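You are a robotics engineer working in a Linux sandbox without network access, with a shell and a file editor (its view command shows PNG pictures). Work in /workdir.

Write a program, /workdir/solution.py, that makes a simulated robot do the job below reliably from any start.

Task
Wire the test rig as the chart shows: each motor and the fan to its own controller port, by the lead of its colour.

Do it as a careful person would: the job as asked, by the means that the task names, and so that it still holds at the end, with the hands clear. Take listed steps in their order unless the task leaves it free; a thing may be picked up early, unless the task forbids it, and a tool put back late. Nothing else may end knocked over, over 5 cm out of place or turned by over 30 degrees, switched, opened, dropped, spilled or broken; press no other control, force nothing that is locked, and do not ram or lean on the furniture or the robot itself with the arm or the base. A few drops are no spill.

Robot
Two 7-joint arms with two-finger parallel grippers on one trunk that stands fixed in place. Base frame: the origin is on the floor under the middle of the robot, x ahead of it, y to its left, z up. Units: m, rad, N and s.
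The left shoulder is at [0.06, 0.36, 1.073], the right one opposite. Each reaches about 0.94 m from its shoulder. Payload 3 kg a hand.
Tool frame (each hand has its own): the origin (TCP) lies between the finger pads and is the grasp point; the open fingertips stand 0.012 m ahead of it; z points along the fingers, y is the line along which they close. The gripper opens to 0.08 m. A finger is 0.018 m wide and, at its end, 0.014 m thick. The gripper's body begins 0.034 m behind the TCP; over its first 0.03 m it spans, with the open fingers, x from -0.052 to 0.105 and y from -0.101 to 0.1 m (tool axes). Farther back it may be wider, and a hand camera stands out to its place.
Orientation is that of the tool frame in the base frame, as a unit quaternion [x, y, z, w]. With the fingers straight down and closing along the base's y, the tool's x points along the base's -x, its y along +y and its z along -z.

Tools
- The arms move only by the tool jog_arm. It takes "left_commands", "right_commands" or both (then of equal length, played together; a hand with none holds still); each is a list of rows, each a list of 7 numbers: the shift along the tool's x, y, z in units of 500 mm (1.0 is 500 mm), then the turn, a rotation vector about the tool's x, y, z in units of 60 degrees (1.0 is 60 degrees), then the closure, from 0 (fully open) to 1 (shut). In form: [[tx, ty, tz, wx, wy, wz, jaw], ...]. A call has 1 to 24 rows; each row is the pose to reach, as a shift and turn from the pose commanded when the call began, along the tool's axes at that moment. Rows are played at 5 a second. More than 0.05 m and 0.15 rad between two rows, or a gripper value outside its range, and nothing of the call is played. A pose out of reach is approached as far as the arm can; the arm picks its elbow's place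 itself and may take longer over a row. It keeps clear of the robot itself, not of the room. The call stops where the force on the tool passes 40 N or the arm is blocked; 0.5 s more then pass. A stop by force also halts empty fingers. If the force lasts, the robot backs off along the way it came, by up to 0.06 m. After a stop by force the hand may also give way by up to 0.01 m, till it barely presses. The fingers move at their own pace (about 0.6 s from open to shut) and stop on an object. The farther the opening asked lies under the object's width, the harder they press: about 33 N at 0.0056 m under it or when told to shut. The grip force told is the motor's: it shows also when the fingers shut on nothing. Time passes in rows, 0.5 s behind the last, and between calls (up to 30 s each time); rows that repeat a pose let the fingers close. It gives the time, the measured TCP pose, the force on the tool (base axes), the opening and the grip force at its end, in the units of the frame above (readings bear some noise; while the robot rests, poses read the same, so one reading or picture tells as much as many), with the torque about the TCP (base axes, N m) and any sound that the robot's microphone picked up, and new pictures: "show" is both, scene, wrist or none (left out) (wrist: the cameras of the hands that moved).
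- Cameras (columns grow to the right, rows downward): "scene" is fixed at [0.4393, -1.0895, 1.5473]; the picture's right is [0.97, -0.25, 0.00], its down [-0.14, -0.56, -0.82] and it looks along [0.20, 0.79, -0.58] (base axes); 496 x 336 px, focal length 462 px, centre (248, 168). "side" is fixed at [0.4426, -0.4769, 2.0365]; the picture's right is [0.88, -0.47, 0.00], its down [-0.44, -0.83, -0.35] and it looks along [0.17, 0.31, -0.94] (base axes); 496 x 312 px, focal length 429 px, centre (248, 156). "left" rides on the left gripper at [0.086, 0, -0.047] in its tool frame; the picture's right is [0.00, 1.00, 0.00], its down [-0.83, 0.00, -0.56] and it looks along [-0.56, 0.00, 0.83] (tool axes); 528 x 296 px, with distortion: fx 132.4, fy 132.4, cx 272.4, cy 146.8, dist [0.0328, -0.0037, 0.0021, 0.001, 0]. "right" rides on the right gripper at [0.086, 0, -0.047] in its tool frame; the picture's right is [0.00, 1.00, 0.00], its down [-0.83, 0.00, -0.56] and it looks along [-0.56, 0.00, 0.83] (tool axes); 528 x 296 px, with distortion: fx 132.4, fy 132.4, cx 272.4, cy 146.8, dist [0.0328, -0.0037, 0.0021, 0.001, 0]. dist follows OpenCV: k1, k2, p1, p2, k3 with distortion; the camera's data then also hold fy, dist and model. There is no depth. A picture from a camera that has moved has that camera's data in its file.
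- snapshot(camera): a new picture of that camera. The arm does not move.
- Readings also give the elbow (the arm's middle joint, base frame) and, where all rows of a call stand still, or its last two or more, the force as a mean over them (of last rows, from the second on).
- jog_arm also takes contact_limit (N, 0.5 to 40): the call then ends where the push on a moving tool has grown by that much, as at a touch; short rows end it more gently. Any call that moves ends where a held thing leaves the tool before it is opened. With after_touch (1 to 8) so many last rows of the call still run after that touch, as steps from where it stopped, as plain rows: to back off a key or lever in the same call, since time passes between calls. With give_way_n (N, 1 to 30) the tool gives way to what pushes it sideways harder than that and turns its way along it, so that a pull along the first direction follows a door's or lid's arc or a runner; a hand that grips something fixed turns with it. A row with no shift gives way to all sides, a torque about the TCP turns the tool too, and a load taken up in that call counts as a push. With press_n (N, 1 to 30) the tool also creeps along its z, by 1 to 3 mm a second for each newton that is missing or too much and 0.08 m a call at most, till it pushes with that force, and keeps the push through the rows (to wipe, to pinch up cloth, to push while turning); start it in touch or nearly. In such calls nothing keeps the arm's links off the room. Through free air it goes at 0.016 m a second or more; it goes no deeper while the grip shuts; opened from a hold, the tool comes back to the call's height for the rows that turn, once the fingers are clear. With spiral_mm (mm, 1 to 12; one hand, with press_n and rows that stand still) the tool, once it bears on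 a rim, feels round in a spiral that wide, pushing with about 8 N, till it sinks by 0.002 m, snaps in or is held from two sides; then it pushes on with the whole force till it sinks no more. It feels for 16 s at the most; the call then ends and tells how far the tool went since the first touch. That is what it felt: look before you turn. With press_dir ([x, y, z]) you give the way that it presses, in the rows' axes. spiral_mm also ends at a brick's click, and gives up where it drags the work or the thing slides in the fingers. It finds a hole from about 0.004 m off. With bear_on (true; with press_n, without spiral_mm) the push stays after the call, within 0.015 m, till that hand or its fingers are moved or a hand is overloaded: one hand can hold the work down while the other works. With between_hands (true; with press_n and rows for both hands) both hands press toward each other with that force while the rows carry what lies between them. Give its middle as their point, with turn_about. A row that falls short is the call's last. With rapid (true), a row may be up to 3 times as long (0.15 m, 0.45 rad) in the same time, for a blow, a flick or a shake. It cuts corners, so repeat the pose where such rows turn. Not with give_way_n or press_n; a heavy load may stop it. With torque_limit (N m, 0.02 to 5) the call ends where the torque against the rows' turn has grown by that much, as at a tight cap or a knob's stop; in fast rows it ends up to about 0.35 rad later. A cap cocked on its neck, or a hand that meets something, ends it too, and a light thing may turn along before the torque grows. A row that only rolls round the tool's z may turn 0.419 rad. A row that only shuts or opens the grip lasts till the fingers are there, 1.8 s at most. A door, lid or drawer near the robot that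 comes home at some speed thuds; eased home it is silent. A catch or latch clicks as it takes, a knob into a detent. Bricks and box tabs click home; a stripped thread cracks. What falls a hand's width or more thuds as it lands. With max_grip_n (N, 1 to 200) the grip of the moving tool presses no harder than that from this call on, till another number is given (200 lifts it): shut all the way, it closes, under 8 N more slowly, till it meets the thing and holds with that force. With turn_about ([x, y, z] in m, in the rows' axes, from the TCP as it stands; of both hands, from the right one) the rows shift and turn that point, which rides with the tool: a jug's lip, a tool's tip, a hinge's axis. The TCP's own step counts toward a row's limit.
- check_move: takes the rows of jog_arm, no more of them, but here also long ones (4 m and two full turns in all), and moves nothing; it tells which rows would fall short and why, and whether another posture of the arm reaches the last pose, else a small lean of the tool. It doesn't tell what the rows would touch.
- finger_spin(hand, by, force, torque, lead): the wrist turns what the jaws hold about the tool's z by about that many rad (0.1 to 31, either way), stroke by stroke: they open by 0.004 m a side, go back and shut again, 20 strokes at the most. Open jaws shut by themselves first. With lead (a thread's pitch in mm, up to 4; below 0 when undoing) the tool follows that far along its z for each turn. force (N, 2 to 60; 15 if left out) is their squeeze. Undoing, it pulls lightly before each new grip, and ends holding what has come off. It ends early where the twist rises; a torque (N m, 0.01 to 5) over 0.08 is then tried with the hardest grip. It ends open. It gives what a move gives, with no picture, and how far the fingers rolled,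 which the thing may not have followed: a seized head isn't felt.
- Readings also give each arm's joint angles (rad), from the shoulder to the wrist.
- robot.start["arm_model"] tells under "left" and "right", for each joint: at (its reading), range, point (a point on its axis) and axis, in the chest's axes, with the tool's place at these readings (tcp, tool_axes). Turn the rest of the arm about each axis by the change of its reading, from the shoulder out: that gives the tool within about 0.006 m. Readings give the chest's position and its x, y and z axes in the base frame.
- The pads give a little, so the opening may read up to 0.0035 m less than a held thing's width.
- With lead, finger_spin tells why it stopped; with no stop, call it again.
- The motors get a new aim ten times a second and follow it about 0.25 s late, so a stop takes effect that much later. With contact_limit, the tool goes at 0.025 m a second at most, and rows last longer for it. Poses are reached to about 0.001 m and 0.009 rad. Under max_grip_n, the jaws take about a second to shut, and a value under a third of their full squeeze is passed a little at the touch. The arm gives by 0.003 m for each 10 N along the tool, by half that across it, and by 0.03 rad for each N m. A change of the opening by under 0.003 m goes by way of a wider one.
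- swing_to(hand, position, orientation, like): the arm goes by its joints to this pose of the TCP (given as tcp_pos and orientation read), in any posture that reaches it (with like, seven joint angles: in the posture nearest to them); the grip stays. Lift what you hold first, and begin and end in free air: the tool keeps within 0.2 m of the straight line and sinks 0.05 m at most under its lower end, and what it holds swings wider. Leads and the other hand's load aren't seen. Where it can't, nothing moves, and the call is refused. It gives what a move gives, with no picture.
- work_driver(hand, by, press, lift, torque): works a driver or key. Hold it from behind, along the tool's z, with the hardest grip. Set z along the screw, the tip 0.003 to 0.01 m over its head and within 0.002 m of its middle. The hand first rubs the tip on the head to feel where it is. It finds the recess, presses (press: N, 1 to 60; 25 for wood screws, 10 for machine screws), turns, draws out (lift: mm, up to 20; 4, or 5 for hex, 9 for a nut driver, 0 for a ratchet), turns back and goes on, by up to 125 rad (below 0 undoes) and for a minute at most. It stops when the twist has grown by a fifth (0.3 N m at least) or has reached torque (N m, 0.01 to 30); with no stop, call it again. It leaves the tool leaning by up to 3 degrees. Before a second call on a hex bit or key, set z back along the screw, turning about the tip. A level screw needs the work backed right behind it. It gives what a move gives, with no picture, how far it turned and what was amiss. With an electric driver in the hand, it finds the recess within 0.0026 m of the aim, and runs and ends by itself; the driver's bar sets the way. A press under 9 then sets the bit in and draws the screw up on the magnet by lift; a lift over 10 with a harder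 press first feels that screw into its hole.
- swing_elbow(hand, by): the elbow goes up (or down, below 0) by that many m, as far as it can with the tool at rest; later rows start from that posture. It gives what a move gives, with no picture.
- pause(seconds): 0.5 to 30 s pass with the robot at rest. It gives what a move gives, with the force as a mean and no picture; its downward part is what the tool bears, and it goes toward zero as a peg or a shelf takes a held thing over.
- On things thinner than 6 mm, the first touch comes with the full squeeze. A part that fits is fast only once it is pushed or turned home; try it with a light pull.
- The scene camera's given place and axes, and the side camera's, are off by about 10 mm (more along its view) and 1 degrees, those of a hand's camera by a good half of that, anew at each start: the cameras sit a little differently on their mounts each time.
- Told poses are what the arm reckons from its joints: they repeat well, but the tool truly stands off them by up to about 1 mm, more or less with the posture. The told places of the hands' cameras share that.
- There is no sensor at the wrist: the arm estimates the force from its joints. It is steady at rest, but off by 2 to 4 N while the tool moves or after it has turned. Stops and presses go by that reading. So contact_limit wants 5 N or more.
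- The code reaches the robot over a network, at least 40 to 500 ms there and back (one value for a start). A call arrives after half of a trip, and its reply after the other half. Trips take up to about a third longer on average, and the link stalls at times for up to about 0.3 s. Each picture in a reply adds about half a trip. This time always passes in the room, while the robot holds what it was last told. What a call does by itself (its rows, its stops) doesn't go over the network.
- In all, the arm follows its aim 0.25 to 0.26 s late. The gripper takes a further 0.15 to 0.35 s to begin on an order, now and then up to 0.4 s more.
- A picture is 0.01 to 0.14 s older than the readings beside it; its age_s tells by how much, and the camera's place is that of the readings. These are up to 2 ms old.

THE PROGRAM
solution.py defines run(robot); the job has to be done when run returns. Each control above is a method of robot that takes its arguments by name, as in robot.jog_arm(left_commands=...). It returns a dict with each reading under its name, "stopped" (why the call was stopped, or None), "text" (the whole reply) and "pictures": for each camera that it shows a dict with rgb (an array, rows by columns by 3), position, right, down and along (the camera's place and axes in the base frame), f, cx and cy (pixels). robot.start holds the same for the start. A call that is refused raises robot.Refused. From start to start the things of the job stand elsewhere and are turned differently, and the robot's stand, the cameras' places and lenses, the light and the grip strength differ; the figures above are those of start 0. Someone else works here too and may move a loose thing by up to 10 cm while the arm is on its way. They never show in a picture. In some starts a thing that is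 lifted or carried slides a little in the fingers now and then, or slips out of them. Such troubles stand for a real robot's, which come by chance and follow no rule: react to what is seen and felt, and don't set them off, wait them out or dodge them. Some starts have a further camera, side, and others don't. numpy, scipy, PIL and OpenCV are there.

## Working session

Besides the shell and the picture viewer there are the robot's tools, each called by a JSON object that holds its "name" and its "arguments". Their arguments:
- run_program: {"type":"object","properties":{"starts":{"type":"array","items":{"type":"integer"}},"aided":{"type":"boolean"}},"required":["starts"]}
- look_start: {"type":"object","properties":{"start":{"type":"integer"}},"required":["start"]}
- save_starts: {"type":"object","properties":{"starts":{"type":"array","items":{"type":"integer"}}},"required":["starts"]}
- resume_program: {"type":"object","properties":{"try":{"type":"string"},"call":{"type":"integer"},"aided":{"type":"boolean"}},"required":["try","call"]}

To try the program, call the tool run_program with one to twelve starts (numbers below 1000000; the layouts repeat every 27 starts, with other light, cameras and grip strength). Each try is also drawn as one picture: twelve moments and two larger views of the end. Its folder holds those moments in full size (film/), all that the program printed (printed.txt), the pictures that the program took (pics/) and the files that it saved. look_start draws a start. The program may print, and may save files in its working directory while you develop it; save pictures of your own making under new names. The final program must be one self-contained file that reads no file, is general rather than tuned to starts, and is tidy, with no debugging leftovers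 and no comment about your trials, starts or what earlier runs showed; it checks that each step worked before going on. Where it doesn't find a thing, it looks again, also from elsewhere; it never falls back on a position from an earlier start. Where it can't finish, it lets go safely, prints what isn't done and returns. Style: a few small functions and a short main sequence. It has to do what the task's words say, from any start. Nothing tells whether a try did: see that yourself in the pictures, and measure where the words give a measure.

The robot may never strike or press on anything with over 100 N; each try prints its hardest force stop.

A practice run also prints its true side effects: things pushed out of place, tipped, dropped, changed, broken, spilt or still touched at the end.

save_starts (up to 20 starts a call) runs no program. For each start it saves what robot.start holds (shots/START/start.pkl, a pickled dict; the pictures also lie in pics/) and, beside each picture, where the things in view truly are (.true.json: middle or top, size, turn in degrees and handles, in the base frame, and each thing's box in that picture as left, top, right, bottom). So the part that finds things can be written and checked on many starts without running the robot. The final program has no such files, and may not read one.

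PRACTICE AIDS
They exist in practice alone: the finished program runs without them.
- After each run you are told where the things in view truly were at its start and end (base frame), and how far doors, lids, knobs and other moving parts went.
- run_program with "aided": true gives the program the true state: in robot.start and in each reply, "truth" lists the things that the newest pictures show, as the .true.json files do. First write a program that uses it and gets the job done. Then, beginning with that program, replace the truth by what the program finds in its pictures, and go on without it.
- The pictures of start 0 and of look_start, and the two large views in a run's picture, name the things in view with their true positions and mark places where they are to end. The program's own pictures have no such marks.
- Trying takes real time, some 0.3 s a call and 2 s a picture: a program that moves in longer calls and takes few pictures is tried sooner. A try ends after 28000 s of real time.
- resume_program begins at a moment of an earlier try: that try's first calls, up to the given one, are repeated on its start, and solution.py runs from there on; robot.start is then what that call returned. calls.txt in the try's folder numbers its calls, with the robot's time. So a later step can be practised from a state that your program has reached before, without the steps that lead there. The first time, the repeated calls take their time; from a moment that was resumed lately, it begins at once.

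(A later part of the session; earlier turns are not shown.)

```bash
cd /workdir && python sm.py 009_start1 009_start3 009_start9 009_start14 | grep -v "^\[[0-9]*\] . [a-z]* .: @[-0-9. ]*° w1[45].. held([-0-9. ]*°)\( top0...\)\? push [0-9]*s([-0-9. ]*) OK$" | cut -c1-210; grep -h mount runs/009_start{7,26,1,14}/out.txt | cut -c1-200
```

```text
== 009_start1

[62] R yellow 7: @0.759 -0.024 21° c0.10 e0.20 yaw10  w15.1 held(1.5 0.6 1°) top0.97 push 4s(-1.2 0.3 1.4) OK
[107] L yellow 4: @0.727 0.065 50° c0.10 e0.20 yaw39  w15.0 held(2.4 -0.7 1°) top0.90 push 7s(-1.5 -0.0 1.3) OK
[153] R orange 9: @0.712 -0.224 -34° c1.00 e0.00 yaw-34 STAGE 0.715 -0.227 -6 w15.0
[173] R orange 9: @0.717 -0.228 -34° c1.00 e0.00 yaw-34 STAGE 0.715 -0.227 -6 w15.0
[193] R orange 9: @0.718 -0.229 -35° c1.00 e0.00 yaw-35 STAGE 0.715 -0.227 -7 w15.0
[258] L blue 3: @0.750 0.142 15° mis0.25 w15.0 held(-0.1 -0.4 -0°) push 5s(0.4 0.0 1.0) OK
[280] L red 2: @0.643 0.153 -49° mis0.49 cov0.13 c0.16 e0.00 yaw-49  w15.1 held(-0.9 -1.1 -0°) top0.70 hcov0.13 NOT IN
[302] L red 2: @0.718 0.120 -29° mis0.53 w15.1 held(-2.9 -0.9 -0°) top0.27 hcov0.24 NOT IN
[323] L red 2: @0.708 0.122 -31° mis0.52 cov0.12 c1.16 e0.16 yaw-34 cord-37 STAGE 0.715 0.121 -6 w2.0
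[343] R orange 9: @0.716 -0.228 -35° c1.00 e0.00 yaw-35 STAGE 0.715 -0.227 -6 w15.0
[364] L red 2: @0.712 0.108 -33° mis0.49 w15.0 <374:row 4: the force on the tool passed its limit at 40 N (the readings are from after the stop)> TROUBLE the plug was lost or held back on the way <377:heard: po
[382] L blue 3: @0.728 0.132 42° mis0.26 ERR[ 0.9 -0. -4. -0.1 -2. 3.5] c0.10 e0.20 yaw30  w0.0 TROUBLE the fingers shut on nothing
[398] R orange 9: @0.718 -0.228 -34° c1.00 e0.00 yaw-34 STAGE 0.715 -0.227 -6 w15.0
[418] R orange 9: @0.717 -0.228 -33° c1.00 e0.00 yaw-33 STAGE 0.715 -0.227 -6 w15.0
[438] R orange 9: @0.717 -0.228 -34° c1.00 e0.00 yaw-34 STAGE 0.715 -0.227 -6 w15.0 END [0, 1, 4, 5, 6, 7, 8] [0, 1, 3, 4, 5, 6, 7, 8] wall 915.4917459487915 cpu 31.12653232
== 009_start3

[62] L blue 4: @0.649 0.035 -67° c0.15 e0.00 yaw-67  w15.0 held(-0.3 0.8 -1°) top0.97 push 7s(1.5 -0.4 0.4) OK
[85] L green 6: @0.750 0.038 -68° c3.10 e1.56 yaw-42 cord-52 STAGE 0.714 0.049 -13 w2.4
[127] R yellow 8: @0.770 0.083 8° c0.10 e0.20 yaw-3  w15.0 held(2.2 0.1 -0°) top0.83 push 4s(-1.0 -0.2 0.9) OK
[172] L red 0: @0.711 0.391 57° c0.10 e0.20 yaw46  w15.0 held(0.4 1.6 -0°) push 4s(0.8 -0.3 0.4) OK
[195] R green 9: @0.648 0.002 -67° w15.0 held(-0.6 1.1 -2°) top0.93 push 14s(1.2 -0.1 -0.7) OK MISSING [0, 1, 3, 4, 6, 8, 9] [0, 1, 3, 4, 6, 8, 9] [2, 7] MISSING [0, 1, 3, 4, 6, 8, 9] [0, 1, 3, 4, 6, 8, 9] [2, 
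[226] R orange 7: @0.646 -0.192 12° w15.0 held(1.1 1.0 -1°) push 6s(0.5 0.4 1.1) OK MISSING [0, 1, 3, 4, 6, 7, 8, 9] [0, 1, 3, 4, 6, 7, 8, 9] [2] MISSING [0, 1, 3, 4, 6, 7, 8, 9] [0, 1, 3, 4, 6, 7, 8, 9] [2]
[257] R orange 2: @0.673 -0.013 -99° c1.11 e0.00 yaw-99 STAGE 0.654 0.104 -19 <265:row 5: touch> dz10.2 TROUBLE something is in the fingers' way
[272] R orange 2: @0.678 -0.015 -119° z0.7470 up-6.4 mis0.25 ERR[ 0.3 -0.5 1. 0.1 6.4 -1.8] c1.22 e0.20 yaw-130 STAGE 0.654 0.104 -23 dz2.4 w15.0 <283:heard: pop> <285:row 7: touch> BADFIND orange 0.585 -0.077 
[304] R orange 7: @0.563 -0.267 -13° mis1.75 w4.8 TROUBLE the fingers shut on nothing BADFIND orange 0.588 -0.355 -84 [ -3.2 1.5 -4.4 0. 0. 176.6] MISSING [0, 1, 3, 4, 6, 8, 9] [0, 1, 3, 4, 6, 7, 8, 9] [2, 7] B
[329] L yellow 5: @0.773 0.099 45° z0.7508 up-21.7 cov0.03 c1.52 e0.52 yaw12 cord-37 STAGE 0.669 0.035 9 w2.7 <345:heard: pop> BADFIND yellow 0.671 0.205 29 [ 0.3 1.7 -6.4 0. 0. 0.8] BADFIND orange 0.588 -0.355
[358] R yellow 8: @0.763 0.003 0° z0.7503 up-20.7 c1.16 e0.16 yaw-4 cord-37 STAGE 0.669 0.048 0 w2.7 BADFIND yellow 0.666 0.202 -2 [-2.7 1.6 -7.2 0.1 4. 3.5] BADFIND orange 0.588 -0.356 -84 [ -3.4 1.6 -4.4 0. 0
[378] L yellow 5: @0.667 0.202 -7° z0.7516 up4.2 w15.3 held(0.8 0.8 -1°) top0.53 hcov0.03 NOT IN BADFIND orange 0.588 -0.355 -84 [ -2.6 1.4 -4.4 0. 0. 176.6]
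[399] R yellow 8: @0.669 0.018 31° w15.0 held(1.6 -0.2 0°) top0.93 push 5s(0.1 -0.4 0.8) OK BADFIND orange 0.588 -0.355 -84 [ -3.2 1.5 -4.4 0. 0. 176.6]
[422] L yellow 5: @0.656 0.124 54° w15.3 held(-0.7 1.1 1°) top0.63 hcov0.04 NOT IN BADFIND orange 0.588 -0.356 -84 [ -3.5 1.6 -4.4 0. 0. 176.6]
[443] L yellow 5: @0.655 0.065 14° w15.0 held(0.1 0.9 1°) top0.40 hcov0.04 NOT IN BADFIND orange 0.588 -0.355 -84 [ -3. 1.5 -4.4 0. 0. 176.6]
[464] R orange 7: @0.589 -0.352 -80° ERR[ 0.3 -0.1 -3.9 -0. -0. -179.4] w12.2 held(-0.5 2.9 -0°) NOT IN BADFIND orange 0.707 -0.296 -17 [ 1.5 0.4 -2.4 0. 0. 177.6] MISSING [0, 1, 3, 4, 6, 8, 9] [0, 1, 3, 4, 6, 
[498] R orange 2: @0.707 -0.296 -15° ERR[ 1.3 0.3 -2.4 0. 0. 179.8] c1.00 e0.00 yaw-15 STAGE 0.713 -0.156 -3 w15.0 END [0, 1, 3, 4, 6, 8, 9] [0, 1, 3, 4, 6, 7, 8, 9] wall 1131.2577948570251 cpu 38.098313895
== 009_start9

[85] R orange 6: @0.643 -0.264 27° cov0.03 w15.1 held(6.5 -3.4 -24°) top0.73 <97:row 8: touch> <98:the right tool went since the first touch: [0.0045, 0.001, -0.0048] | row 3: it sank and bears again, or is hel
[155] R blue 3: @0.772 0.103 16° c1.16 e0.16 yaw16 cord-37 STAGE 0.715 0.059 3 w2.6
[175] L blue 1: @0.744 0.199 17° w15.0 <185:row 7: the held thing left the tool> TROUBLE the plug was lost or held back on the way
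[215] L blue 3: @0.721 0.054 -9° w15.0 held(0.4 -5.7 -18°) top0.67 NOT IN <229:row 7: touch>
[237] L red 0: @0.710 0.310 -15° w15.0 held(1.3 0.9 0°) push 4s(0.2 -0.5 0.3) OK MISSING [1, 4, 6, 8, 9] [0, 1, 4, 6, 8, 9] [0, 3, 5, 7] MISSING [1, 4, 6, 8, 9] [0, 1, 4, 6, 8, 9] [0, 3, 5, 7] MISSING [1, 4, 6,
[272] L red 0: @0.746 0.190 36° c0.10 e0.20 yaw25  w15.1 held(4.6 -1.1 -1°) top0.80 <284:row 7: touch> NOT IN MISSING [1, 4, 6, 8, 9] [0, 1, 4, 6, 8, 9] [0, 3, 5, 7] MISSING [1, 4, 6, 8, 9] [0, 1, 4, 6, 8, 9] [
[307] L blue 3: @0.718 0.020 -22° w15.1 held(0.3 -0.0 -1°) top0.87 push 4s(1.1 -0.3 0.5) OK MISSING [1, 3, 4, 6, 8, 9] [0, 1, 3, 4, 6, 8, 9] [0, 5, 7] MISSING [1, 3, 4, 6, 8, 9] [0, 1, 3, 4, 6, 8, 9] [0, 5, 7] 
[341] R yellow 7: @0.704 -0.096 -20° w15.1 <351:row 8: the held thing left the tool> TROUBLE the plug was lost or held back on the way MISSING [1, 3, 4, 6, 8, 9] [0, 1, 3, 4, 6, 8, 9] [0, 5, 7] MISSING [1, 3, 4
[371] L red 0: @0.722 0.273 46° c0.10 e0.20 yaw34  w15.1 held(0.3 1.2 5°) <383:row 7: touch> NOT IN MISSING [1, 3, 4, 6, 8, 9] [0, 1, 3, 4, 6, 8, 9] [0, 5, 7] MISSING [1, 3, 4, 6, 8, 9] [0, 1, 3, 4, 6, 8, 9] [0
[406] R yellow 7: @0.717 -0.098 -19° w15.0 held(-1.3 0.2 1°) push 5s(1.1 -0.6 1.0) OK BADFIND red 0.789 0.215 -2 [ 5.8 3.9 -22.9 0.3 7. 4.5]
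[429] L red 2: @0.780 0.212 -8° z0.7676 up6.2 w15.0 <439:heard: pop> held(0.5 -6.1 43°) <442:the left tool went since the first touch: [0.0033, 0.0053, -0.0002]> push 18s(4.1 5.5 -1.1) <443:the left tool went s
[455] R green 5: @0.693 -0.113 49° c0.10 e0.00 yaw49  w15.1 held(-0.1 0.5 -1°) push 7s(1.0 -0.7 0.2) OK BADFIND red 0.681 0.216 -17 [ -1.6 0.6 -2. -0. -0. -91.4] BADFIND red 0.717 0.190 -32 [ 1.8 -0.7 -4.7 9.7 
[478] L red 2: @0.719 0.190 -35° z0.7503 up-16.8 mis0.26 ERR[ 1.5 -2. -0.4 22.9 3.2 -85.3] c1.16 e0.16 yaw-23 cord-37 STAGE 0.714 0.076 -7 <486:row 6: touch> dz9.3 TROUBLE something is in the fingers' way BADFI
[502] L red 2: @0.718 0.190 -38° ERR[ -0.6 -0.2 -3.5 -0. -0. -178.9] w12.2 held(0.6 0.9 2°) NOT IN BADFIND red 0.663 0.155 37 [ 2. -0.5 -2. -0. -0. -173.8] BADFIND red 0.714 0.076 -24 [ -1.3 0.8 -4. 0. 0. 170.2
[524] L red 2: @0.714 0.077 -14° ERR[ -0.5 -0.6 -3.5 -0. -0. -179.5] w12.2 held(0.5 2.4 3°) top0.97 NOT IN END [1, 3, 4, 5, 6, 7, 8, 9] [0, 1, 3, 4, 5, 6, 7, 8, 9] wall 993.08371758461 cpu 39.627010733
== 009_start14

[84] L red 0: @0.778 0.256 30° c0.20 e0.40 yaw7  w15.0 held(3.8 1.3 0°) top0.93 push 4s(-3.1 -0.1 0.4) OK
[106] L blue 1: @0.705 0.054 15° w15.0 held(0.4 0.8 -0°) push 4s(-0.6 -0.3 0.7) OK MISSING [0, 2, 9] [0, 1, 2, 9] [1, 4, 5, 6, 7, 8] MISSING [0, 2, 9] [0, 1, 2, 9] [1, 4, 5, 6, 7, 8] BADFIND blue 0.791 0.141 0 
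[136] L blue 1: TROUBLE the blue plug is no longer there MISSING [0, 2, 9] [0, 1, 2, 9] [1, 4, 5, 6, 7, 8] MISSING [0, 2, 9] [0, 1, 2, 9] [1, 4, 5, 6, 7, 8] BADFIND blue 0.791 0.139 0 [ 8.9 -0.6 -24. 0. -1. 0. 
[154] L blue 1: TROUBLE the blue plug is no longer there MISSING [2, 9] [0, 1, 2, 9] [1, 4, 5, 6, 7, 8] MISSING [2, 9] [0, 1, 2, 9] [1, 4, 5, 6, 7, 8] BADFIND blue 0.791 0.140 0 [ 8.9 -0.1 -24. 0. -1. 0. ] MISS
[176] R green 8: @0.670 -0.186 4° w15.0 held(1.0 0.5 -0°) top0.77 push 5s(0.3 0.3 0.4) OK MISSING [0, 2, 8, 9] [0, 1, 2, 8, 9] [1, 4, 5, 6, 7] MISSING [0, 2, 8, 9] [0, 1, 2, 8, 9] [1, 4, 5, 6, 7] BADFIND blue 0
[207] R orange 6: @0.718 -0.276 -11° w15.0 held(0.3 0.3 0°) top0.97 push 4s(1.1 0.4 0.5) OK MISSING [2, 6, 8, 9] [0, 1, 2, 6, 8, 9] [1, 4, 5, 7] MISSING [2, 6, 8, 9] [0, 1, 2, 6, 8, 9] [1, 4, 5, 7] BADFIND blue
[241] R yellow 7: @0.740 -0.088 -5° w15.0 held(0.2 0.2 -0°) push 4s(1.9 0.4 0.7) OK MISSING [2, 6, 7, 8, 9] [0, 1, 2, 6, 7, 8, 9] [1, 4, 5] MISSING [2, 6, 7, 8, 9] [0, 1, 2, 6, 7, 8, 9] [1, 4, 5] BADFIND blue 0
[271] R green 5: @0.668 -0.083 59° mis0.31 <280:row 1: the force on the tool passed its limit at 40 N (the readings are from after the stop)> w14.6 held(8.0 -2.0 0°) top0.63 NOT IN MISSING [0, 2, 6, 7, 8, 9] [0
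[301] R blue 3: @0.733 -0.038 -38° c0.23 e0.40 yaw-15  w15.0 held(2.9 1.2 -2°) top0.90 push 4s(-1.1 0.8 -0.3) OK MISSING [0, 2, 3, 6, 7, 8, 9] [0, 1, 2, 3, 6, 7, 8, 9] [4, 5] MISSING [0, 2, 3, 6, 7, 8, 9] [0, 1
[331] R green 5: @0.736 -0.114 21° c0.29 e0.20 yaw10  w16.5 <341:heard: pop> held(1.2 1.4 0°) top0.73 <344:the right tool went since the first touch: [0.0076, -0.0074, 0.0043] | row 3: it sank and bears again, 
[365] R orange 6: @0.737 -0.143 -56° z0.7524 up-28.4 c2.23 e0.31 yaw13 cord-67 STAGE 0.714 -0.165 -11 w0.0 TROUBLE the fingers shut on nothing MISSING [0, 2, 3, 7, 8, 9] [0, 1, 2, 3, 6, 7, 8, 9] [4, 5, 6] MISSI
[389] R green 5: @0.772 -0.071 27° c1.31 e0.31 yaw38 cord-67 STAGE 0.714 -0.100 5 dz2.8 w0.0 TROUBLE the fingers shut on nothing MISSING [0, 2, 3, 7, 8, 9] [0, 1, 2, 3, 6, 7, 8, 9] [4, 5, 6] MISSING [0, 2, 3, 7
[414] R orange 6: @0.738 -0.148 -63° z0.7511 up-23.2 c2.00 e0.52 yaw-24 cord-37 STAGE 0.714 -0.165 -12 w2.5 MISSING [0, 2, 3, 7, 8, 9] [0, 1, 2, 3, 6, 7, 8, 9] [4, 5, 6] MISSING [0, 2, 3, 7, 8, 9] [0, 1, 2, 3, 
[442] R yellow 4: @0.756 -0.026 35° c0.20 e0.40 yaw13  w15.0 held(3.2 1.1 -0°) push 5s(-1.4 0.5 0.3) OK MISSING [0, 2, 3, 4, 7, 8, 9] [0, 1, 2, 3, 4, 6, 7, 8, 9] [5, 6] MISSING [0, 2, 3, 4, 7, 8, 9] [0, 1, 2, 3
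[472] L blue 1: TROUBLE the blue plug is no longer there MISSING [2, 3, 4, 7, 8, 9] [0, 1, 2, 3, 4, 6, 7, 8, 9] [5, 6] MISSING [2, 3, 4, 7, 8, 9] [0, 1, 2, 3, 4, 6, 7, 8, 9] [5, 6] BADFIND blue 0.791 0.138 0 [ 
[495] R green 5: @0.772 -0.072 28° c1.52 e0.52 yaw9 cord-37 STAGE 0.714 -0.115 5 w2.5 MISSING [2, 3, 4, 7, 8, 9] [0, 1, 2, 3, 4, 6, 7, 8, 9] [5, 6] MISSING [2, 3, 4, 7, 8, 9] [0, 1, 2, 3, 4, 6, 7, 8, 9] [5, 6] 
[527] R orange 6: @0.708 -0.170 -28° z0.7497 up-17.2 c1.65 e0.60 yaw-32 STAGE 0.714 -0.165 -5 w14.8 MISSING [0, 2, 3, 4, 7, 8, 9] [0, 1, 2, 3, 4, 6, 7, 8, 9] [5, 6] MISSING [0, 2, 3, 4, 7, 8, 9] [0, 1, 2, 3, 4,
[556] L blue 1: TROUBLE the blue plug is no longer there END [0, 2, 3, 4, 7, 8, 9] [0, 1, 2, 3, 4, 6, 7, 8, 9] wall 1010.0753288269043 cpu 43.572301578
[22] left mount [ 7.668  3.645  7.889  4.445 -1.122 -0.681] rig [0.794 0.167 0.77 ] -0.0007076653687748617 [1 1 1 1 1 1 0 0 0 0] [ 0.16   0.09   0.021 -0.027 -0.075 -0.123 -0.171 -0.24  -0.305 -0.369]
[35] right mount [-1.554  4.078 -0.548  4.12  -5.459  0.56 ] rig [0.795 0.167 0.769] -0.0024236242190784686 [0 1 1 1 1 1 1 1 1 0] [ 0.16   0.09   0.021 -0.027 -0.075 -0.123 -0.171 -0.24  -0.305 -0.37 
[22] left mount [ 3.372  0.022 -0.448  5.902  1.913 -6.479] rig [0.794 0.143 0.77 ] -0.0026033172261393234 [1 1 1 1 1 1 1 0 0 0] [ 0.21   0.14   0.071  0.023 -0.025 -0.073 -0.12  -0.189 -0.254 -0.318]
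[35] right mount [ 3.027 -6.174  0.192  7.442  6.531  0.652] rig [0.796 0.143 0.769] -0.0014760510025159164 [0 1 1 1 1 1 1 1 1 0] [ 0.208  0.138  0.069  0.021 -0.027 -0.074 -0.122 -0.191 -0.256 -0.321
[22] left mount [-0.787 -2.378 -2.698  2.747  0.715 12.637] rig [0.796 0.19  0.77 ] -0.002206959550165336 [1 1 1 1 1 1 1 1 0 0] [ 0.259  0.189  0.12   0.072  0.024 -0.024 -0.072 -0.141 -0.206 -0.279]
[35] right mount [ -0.923   4.459   9.631   9.391 -12.369   0.652] rig [0.795 0.19  0.77 ] 0.00042616836980092707 [0 0 1 1 1 1 1 1 1 0] [ 0.257  0.188  0.12   0.072  0.024 -0.024 -0.072 -0.141 -0.206 
[22] left mount [  2.038   2.522  11.138  -4.128   6.351 -10.256] rig [ 0.795 -0.249  0.769] 0.00026744149817626374 [1 1 1 1 1 1 0 0 0 0] [ 0.21   0.14   0.071  0.023 -0.025 -0.073 -0.121 -0.19  -0.24
[35] right mount [ 2.263  1.605 -9.789 -1.577  4.462 -3.709] rig [ 0.794 -0.249  0.769] -0.0009961121857761028 [0 0 1 1 1 1 1 1 1 1] [ 0.214  0.197  0.07   0.022 -0.026 -0.074 -0.122 -0.191 -0.255 -0.
```

```bash
cd /workdir; ls; cat mk.sh; wc -l src/*.py dbg.py; cat dbg.py; cat src/00_head.py src/10_view.py src/20_rig.py
```

```text
X.pkl
__pycache__
ba0.py
ba1.py
base0.py
boot.pkl
cal.pkl
dbg.py
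exp1.py
exp2.py
kin.py
lib.py
mk.sh
mont.py
pics
pv.py
runs
shots
sm.py
solution.py
src
start0
t_blue.py
t_h.py
t_kin.py
t_lay.py
t_len.py
t_plug0.py
t_plug1.py
t_reach.py
t_rig.py
t_rig2.py
t_s.py
t_wb.py
v
#!/bin/bash
cd /workdir; cat dbg.py src/*.py > solution.py; python -m py_compile solution.py
   71 src/00_head.py
   67 src/10_view.py
  149 src/20_rig.py
  117 src/30_plug.py
  114 src/40_arm.py
   49 src/50_survey.py
   80 src/60_find.py
  111 src/70_plan.py
   93 src/80_hand.py
  124 src/90_job.py
   34 dbg.py
 1009 total
import pickle, time, traceback
import numpy as np
np.set_printoptions(precision=4,suppress=True,linewidth=250)
OUT=open('out.txt','w');LOG=[];DBG={}
def note(*a): print(f"[{len(LOG)-1}]",*a,file=OUT,flush=True)
class Spy:
    def __init__(s,r): s.r=r;s.start=r.start;s.Refused=r.Refused;LOG.append(dict(r.start,call='start',args={}))
    def __getattr__(s,n):
        def f(**k):
            d=getattr(s.r,n)(**k);LOG.append(dict(d,call=n,args=k))
            x=[l for l in d['text'].split('\n') if not l.startswith(('left_','right_','chest','time','taken','left joints','right joints','stops so'))]
            if x: note('   >>',' | '.join(x)[:420])
            return d
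        return f
def tell(c): note('      true',c,[(t['centre'],t.get('yaw',0)+90,t.get('tilt')) for t in LOG[-1].get('truth',[]) if t['name']==c+' plug'])
def spied(main):
    def run(robot):
        t=time.time()
        try: main(Spy(robot))
        except BaseException: note(traceback.format_exc()); raise
        finally: note('wall',time.time()-t,'cpu',time.process_time());pickle.dump(LOG,open('log.pkl','wb'));pickle.dump(DBG,open('dbg.pkl','wb'))
    return run
np.set_printoptions(precision=3,suppress=True,linewidth=250,legacy='1.25')
def u(x): return np.round(np.r_[x[:3]*1e3,np.degrees(x[3:])],1)
def show(P,short=0): return '%.3f %.3f %d'%(*P.p[:2],np.degrees(P.yaw)) if short else '(%.4f %.4f %.4f yaw %.1f up %.1f)'%(*P.p,np.degrees(P.yaw),np.degrees(P.R[2,0]))
def tpose(t): return Pose(t['centre'],turn(np.radians(t.get('yaw',0)+90)*UP)@turn([0,np.radians(90-t.get('tilt',90)),0]))
def truths(c,back=1): return [tpose(t) for d in LOG[-back:] for t in d.get('truth',[]) if t['name']==c+' plug']
def err(c,P,back=1):
    T=truths(c,back)
    return u(min(T,key=lambda T:np.linalg.norm(T.p-P.p)).step_to(P)) if T else np.zeros(6)
def audit(errands):
    for e in errands:
        x=err(e.colour,e.plug,3)
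        if abs(x[:3]).max()>6 or abs(x[5])>15: note('   BADFIND',e.colour,show(e.plug,1),x)
"""Wire the test rig: each lead goes from the device to the controller port of its colour."""
from itertools import product

import cv2
import numpy as np
from scipy.optimize import least_squares
from scipy.spatial.transform import Rotation

# Hue ranges (degrees) of the leads and of the labels over their sockets.
HUES = {"red": (340, 9), "blue": (216, 250), "yellow": (36, 66),
        "green": (105, 170), "orange": (10, 33)}

BENCH_Z = 0.74                      # nominal height of the bench top; the survey refines it
SOCKET_RISE = 0.030                 # middle of a socket over the bench
LABEL_RISE = 0.022                  # middle of a label over its socket
SOCKET_SIZE = (0.013, 0.007)
LABEL_SIZE = (0.026, 0.014)
PLUG_WIDTH, PLUG_HEIGHT = 0.016, 0.013
PLUG_NOSE = 0.0205                  # from the middle of a plug to the end of its metal tip
CORD_LENGTH = 0.30
LIFT = np.array([0.0, 0.0, 0.05])   # a plug is carried this far over the bench
TILT = np.radians(25)               # lean of the hand over a plug that it holds
PIXEL_NOISE = 0.08
POSE_NOISE = np.array([0.0002] * 3 + [0.0006] * 3)
UP = np.array([0.0, 0.0, 1.0])


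class Trouble(Exception):
    """A step did not work."""


# ---------------------------------------------------------------- geometry

class Pose:
    """A rigid placement: position p and rotation matrix R."""

    def __init__(self, p=(0, 0, 0), R=None):
        self.p = np.array(p, float)
        self.R = np.eye(3) if R is None else np.array(R, float)

    def __matmul__(self, other):
        return Pose(self.place(other.p), self.R @ other.R)

    def place(self, points):
        return np.asarray(points, float) @ self.R.T + self.p

    def local(self, points):
        return (np.asarray(points, float) - self.p) @ self.R

    def inverse(self):
        return Pose(-self.p @ self.R, self.R.T)

    def shifted(self, by):
        return Pose(self.p + by, self.R)

    def nudged(self, step):
        """The pose after a shift (first three) and a turn (last three) in its own axes."""
        return self @ Pose(step[:3], turn(step[3:6]))

    def step_to(self, other):
        return np.r_[self.local(other.p), Rotation.from_matrix(self.R.T @ other.R).as_rotvec()]

    @property
    def yaw(self):
        return np.arctan2(self.R[1, 0], self.R[0, 0])


def turn(vector):
    return cv2.Rodrigues(np.array(vector, float))[0]


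# ---------------------------------------------------------------- pictures

def to_hsv(rgb):
    return cv2.cvtColor(cv2.GaussianBlur(np.float32(rgb), (0, 0), 0.6), cv2.COLOR_RGB2HSV)


def colour_masks(hsv, vivid):
    """Where the picture has each lead's colour; blue must be more vivid than the blue bench around it."""
    hue, saturation, value = cv2.split(hsv)
    bench = (abs(hue - 210) < 20) & (saturation > 0.12) & (value > 0.2)
    bench &= saturation < np.median(np.r_[saturation[bench], 0.35]) + 0.1
    share, total = (cv2.blur(np.float32(image), (61, 61)) for image in (bench, bench * saturation))
    floors = {"blue": (total + 0.0035) / (share + 0.01) + 0.15}
    return {colour: np.uint8(((hue - low) % 360 < (high - low) % 360) & (value > 0.12)
                             & (saturation > floors.get(colour, vivid)))
            for colour, (low, high) in HUES.items()}


class View:
    """A picture with its camera; mount corrects the camera's told place."""

    def __init__(self, picture, mount=np.zeros(6)):
        self.rgb = picture["rgb"].astype(np.float32) / 255
        axes = np.array([picture["right"], picture["down"], picture["along"]]).T
        self.told = Pose(picture["position"], Rotation.from_matrix(axes).as_matrix())
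        self.camera = self.told.nudged(mount)
        self.focal = np.array([picture["f"], picture.get("fy", picture["f"])])
        self.centre = np.array([picture["cx"], picture["cy"]]) - 0.5
        self.dist = np.array(picture.get("dist", np.zeros(5)), float)
        self.hsv = to_hsv(self.rgb)
        self.masks = colour_masks(self.hsv, 0.35)

    def project(self, points, camera=None):
        q = (camera or self.camera).local(points)
        depth = np.maximum(q[..., 2], 1e-3)
        x, y = q[..., 0] / depth, q[..., 1] / depth
        k1, k2, p1, p2, k3 = self.dist
        r = np.minimum(x * x + y * y, 6)
        gain = 1 + r * (k1 + r * (k2 + r * k3))
        bent = [x * gain + 2 * p1 * x * y + p2 * (r + 2 * x * x),
                y * gain + 2 * p2 * x * y + p1 * (r + 2 * y * y)]
        return np.stack(bent, -1) * self.focal + self.centre

    def rays(self, pixels):
        scaled = (np.reshape(pixels, (-1, 1, 2)) - self.centre) / self.focal
        flat = cv2.undistortPoints(scaled, np.eye(3), self.dist).reshape(-1, 2)
        return np.c_[flat, np.ones(len(flat))] @ self.camera.R.T

    def at_height(self, pixels, z):
        rays = self.rays(pixels)
        return self.camera.p + rays * ((z - self.camera.p[2]) / np.minimum(rays[:, 2:], -1e-3))

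    def sees(self, points, margin=2):
        pixels = self.project(points)
        size = np.array(self.rgb.shape[1::-1])
        return np.all((pixels > margin) & (pixels < size - 1 - margin), axis=-1)

    def sample(self, image, points):
        """The image's values at a grid of points in the room."""
        pixels = self.project(points).astype(np.float32)
        return cv2.remap(image, pixels[..., 0], pixels[..., 1], cv2.INTER_LINEAR)

    def shows(self, colours, points):
        """Whether the picture has one of the colours at each point."""
        return np.any([self.sample(self.masks[colour], points[None])[0] for colour in colours], axis=0)


# ---------------------------------------------------------------- the rig

class Rig:
    """The row of sockets, numbered from the left, as one arm has measured it."""

    def __init__(self, frame, sockets, sightings):
        self.frame = frame
        self.colours = [colour for colour, _ in sockets]
        self.along = np.array([along for _, along in sockets])
        self.known = sightings >= 5
        self.seats = [frame @ Pose([-0.0125, along, 0]) for along in self.along]
        self.rest_z = frame.p[2] - SOCKET_RISE + PLUG_HEIGHT / 2

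    def pair(self, colour):
        return {number for number, label in enumerate(self.colours) if label == colour}

    def hits(self, points, filled, margin=0.0):
        """Which points lie in the rig, in the plugs that fill its sockets, or behind it at the chart."""
        depth, along, rise = np.moveaxis(self.frame.local(points) + [margin, 0, -margin], -1, 0)
        abreast = (along < self.along[0] + 0.025 + margin) & (along > self.along[-1] - 0.025 - margin)
        hit = abreast & (depth > 0) & (rise < np.where(depth < 0.025, 0.046, 0.062)) | (depth > 0.09)
        for number in filled:
            half_width = np.where(depth > -0.026, 0.009, 0.004) + margin
            hit |= (abs(along - self.along[number]) < half_width) & (depth > -0.05) & (abs(rise) < 0.008)
        return hit


def label_sightings(view):
    """Colour and rough place of each label-sized patch of colour on a light grey ground."""
    grey = (view.hsv[..., 1] < 0.25) & (view.hsv[..., 2] > 0.2)
    white = np.median(np.r_[view.rgb[(view.hsv[..., 1] < 0.17) & (view.hsv[..., 2] > 0.5)], [[1, 1, 1]]], 0)
    for colour, mask in colour_masks(to_hsv(view.rgb * white.mean() / white), 0.22).items():
        solid = cv2.morphologyEx(mask, cv2.MORPH_CLOSE, np.ones((3, 9), np.uint8))
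        for outline in cv2.findContours(solid, cv2.RETR_EXTERNAL, cv2.CHAIN_APPROX_NONE)[0]:
            rim = view.at_height(outline, BENCH_Z + SOCKET_RISE + LABEL_RISE)
            if len(outline) < 20 or not 0.018 < np.ptp(rim[:, 1]) < 0.06:
                continue
            patch = cv2.drawContours(np.zeros_like(solid), [outline], 0, 1, -1)
            ring = cv2.dilate(patch, None, iterations=3) > cv2.dilate(patch, None, iterations=1)
            if grey[ring].mean() > 0.7:
                yield colour, rim.mean(0)


def rough_rig(views):
    """The frame of the row of sockets (x into them) and each one's colour and place along it."""
    seen = [sighting for view in views for sighting in label_sightings(view)]
    if len(seen) < 8:
        raise Trouble("the rig's labels are not in view")
    colours, points = np.array([c for c, _ in seen]), np.array([p for _, p in seen])
    frames = [Pose(p - LABEL_RISE * UP, turn(yaw * UP))
              for p in points for yaw in np.arange(-0.4, 0.41, 0.02)]
    frame = max(frames, key=lambda f: np.exp(-(f.local(points)[:, 0] / 0.008) ** 2).sum())
    depth, along = frame.local(points).T[:2]
    sockets = []
    for colour in HUES:
        places = along[(colours == colour) & (abs(depth) < 0.012)]
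        for _ in range(2):
            if len(places):
                near = max((abs(places - y) < 0.04 for y in places), key=np.sum)
                sockets.append((colour, np.median(places[near])))
                places = places[abs(places - sockets[-1][1]) > 0.06]
    return frame, sockets


def find_rectangle(view, image, frame, middle, size, reach):
    """Pixel of the middle of a bright rectangle on the rig's face, sought within reach of middle."""
    step, border = 0.0005, 0.003
    half = np.array(size) / 2
    across, rise = (np.arange(-n, n + 1) * step for n in np.rint((half + border + reach) / step))
    y, z = np.meshgrid(across, rise)
    grid = frame.place(middle + np.stack([0 * y, y, z], -1))
    cut = round(reach / step)
    inner = np.s_[cut:-cut, cut:-cut]
    if not view.sees(grid[inner]).all():
        return None
    shape = np.clip((half[0] - abs(y)) / 0.002 + 0.5, 0, 1) * np.clip((half[1] - abs(z)) / 0.002 + 0.5, 0, 1)
    match = cv2.matchTemplate(view.sample(image, grid), shape[inner].astype(np.float32), cv2.TM_CCOEFF_NORMED)
    row, column = np.unravel_index(match.argmax(), match.shape)
    if match.max() < 0.55 or not (0 < row < 2 * cut and 0 < column < 2 * cut):
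        return None
    weight = np.maximum(match - (match.max() - 0.08), 0)
    rows, columns = np.indices(match.shape) - cut
    offset = step * np.array([0, (weight * columns).sum(), (weight * rows).sum()]) / weight.sum()
    return view.project(frame.place(middle + offset))


def rig_marks(view, frame, sockets, reach):
    """Rows of (socket number, height over the socket, pixel) for the labels and openings seen."""
    marks = []
    for number, (colour, along) in enumerate(sockets):
        sight = frame.local(view.camera.p) - [0, along, LABEL_RISE]
        if -sight[0] < 0.2 * np.linalg.norm(sight):
            continue
        tint = np.ptp(view.rgb, axis=2) * cv2.dilate(view.masks[colour], None, iterations=2)
        wanted = [(LABEL_RISE, tint, LABEL_SIZE)]
        if reach < 0.006:
            wanted.append((0, -view.rgb.mean(2), SOCKET_SIZE))
        for rise, image, size in wanted:
            pixel = find_rectangle(view, image, frame, np.array([0, along, rise]), size, reach)
            if pixel is not None:
                marks.append([number, rise, *pixel])
    return np.reshape(marks, (-1, 4))


def damped(error):
    """Errors in units of their spread, flattened so that outliers count for little."""
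    return error / (1 + (error / 2) ** 2) ** 0.35


def adjust(views, marks, frame, sockets, mount):
    """Fit the camera's mount, the rig's frame and the sockets' places to the marks of all views."""
    along = np.array([y for _, y in sockets])
    shared = 9 + len(along)

    def unpack(x):
        return x[:6], frame.nudged([x[6], 0, x[7], 0, 0, x[8]]), x[9:shared]

    def misfit(x):
        fit_mount, fit_frame, fit_along = unpack(x)
        parts = [np.r_[fit_mount / [0.005, 0.005, 0.012, 0.012, 0.012, 0.012], (fit_along - along) / 0.05,
                       (fit_frame.p[2] - BENCH_Z - SOCKET_RISE) / 0.001]]
        for view, seen, jitter in zip(views, marks, x[shared:].reshape(-1, 6)):
            points = fit_frame.place(np.c_[0 * seen[:, 0], fit_along[seen[:, 0].astype(int)], seen[:, 1]])
            error = view.project(points, view.told.nudged(fit_mount + jitter)) - seen[:, 2:]
            parts.append(np.r_[jitter / POSE_NOISE, damped(error.ravel() / 0.15)])
        return parts

    guess = np.r_[mount, 0, 0, 0, along, np.zeros(6 * len(views))]
    row_view = np.concatenate([[k - 1] * len(part) for k, part in enumerate(misfit(guess))])
    column_view = (np.arange(len(guess)) - shared) // 6
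    result = least_squares(lambda x: np.concatenate(misfit(x)), guess, x_scale=0.001, max_nfev=20,
                           jac_sparsity=(column_view < 0) | (column_view == row_view[:, None]),
                           tr_options={"atol": 1e-10, "btol": 1e-10, "maxiter": 400})
    mount, frame, along = unpack(result.x)
    return mount, frame, [(colour, y) for (colour, _), y in zip(sockets, along)]


def calibrate(views, frame, sockets):
    """The camera's true mount and the rig as that camera sees it."""
    mount = np.zeros(6)
    for reach in (0.02, 0.01, 0.004, 0.003):
        marks = [rig_marks(view, frame, sockets, reach) for view in views]
        mount, frame, sockets = adjust(views, marks, frame, sockets, mount)
        for view in views:
            view.camera = view.told.nudged(mount)
    sightings = np.bincount(np.concatenate(marks)[:, 0].astype(int), minlength=len(sockets))
    return mount, Rig(frame, sockets, sightings)
```

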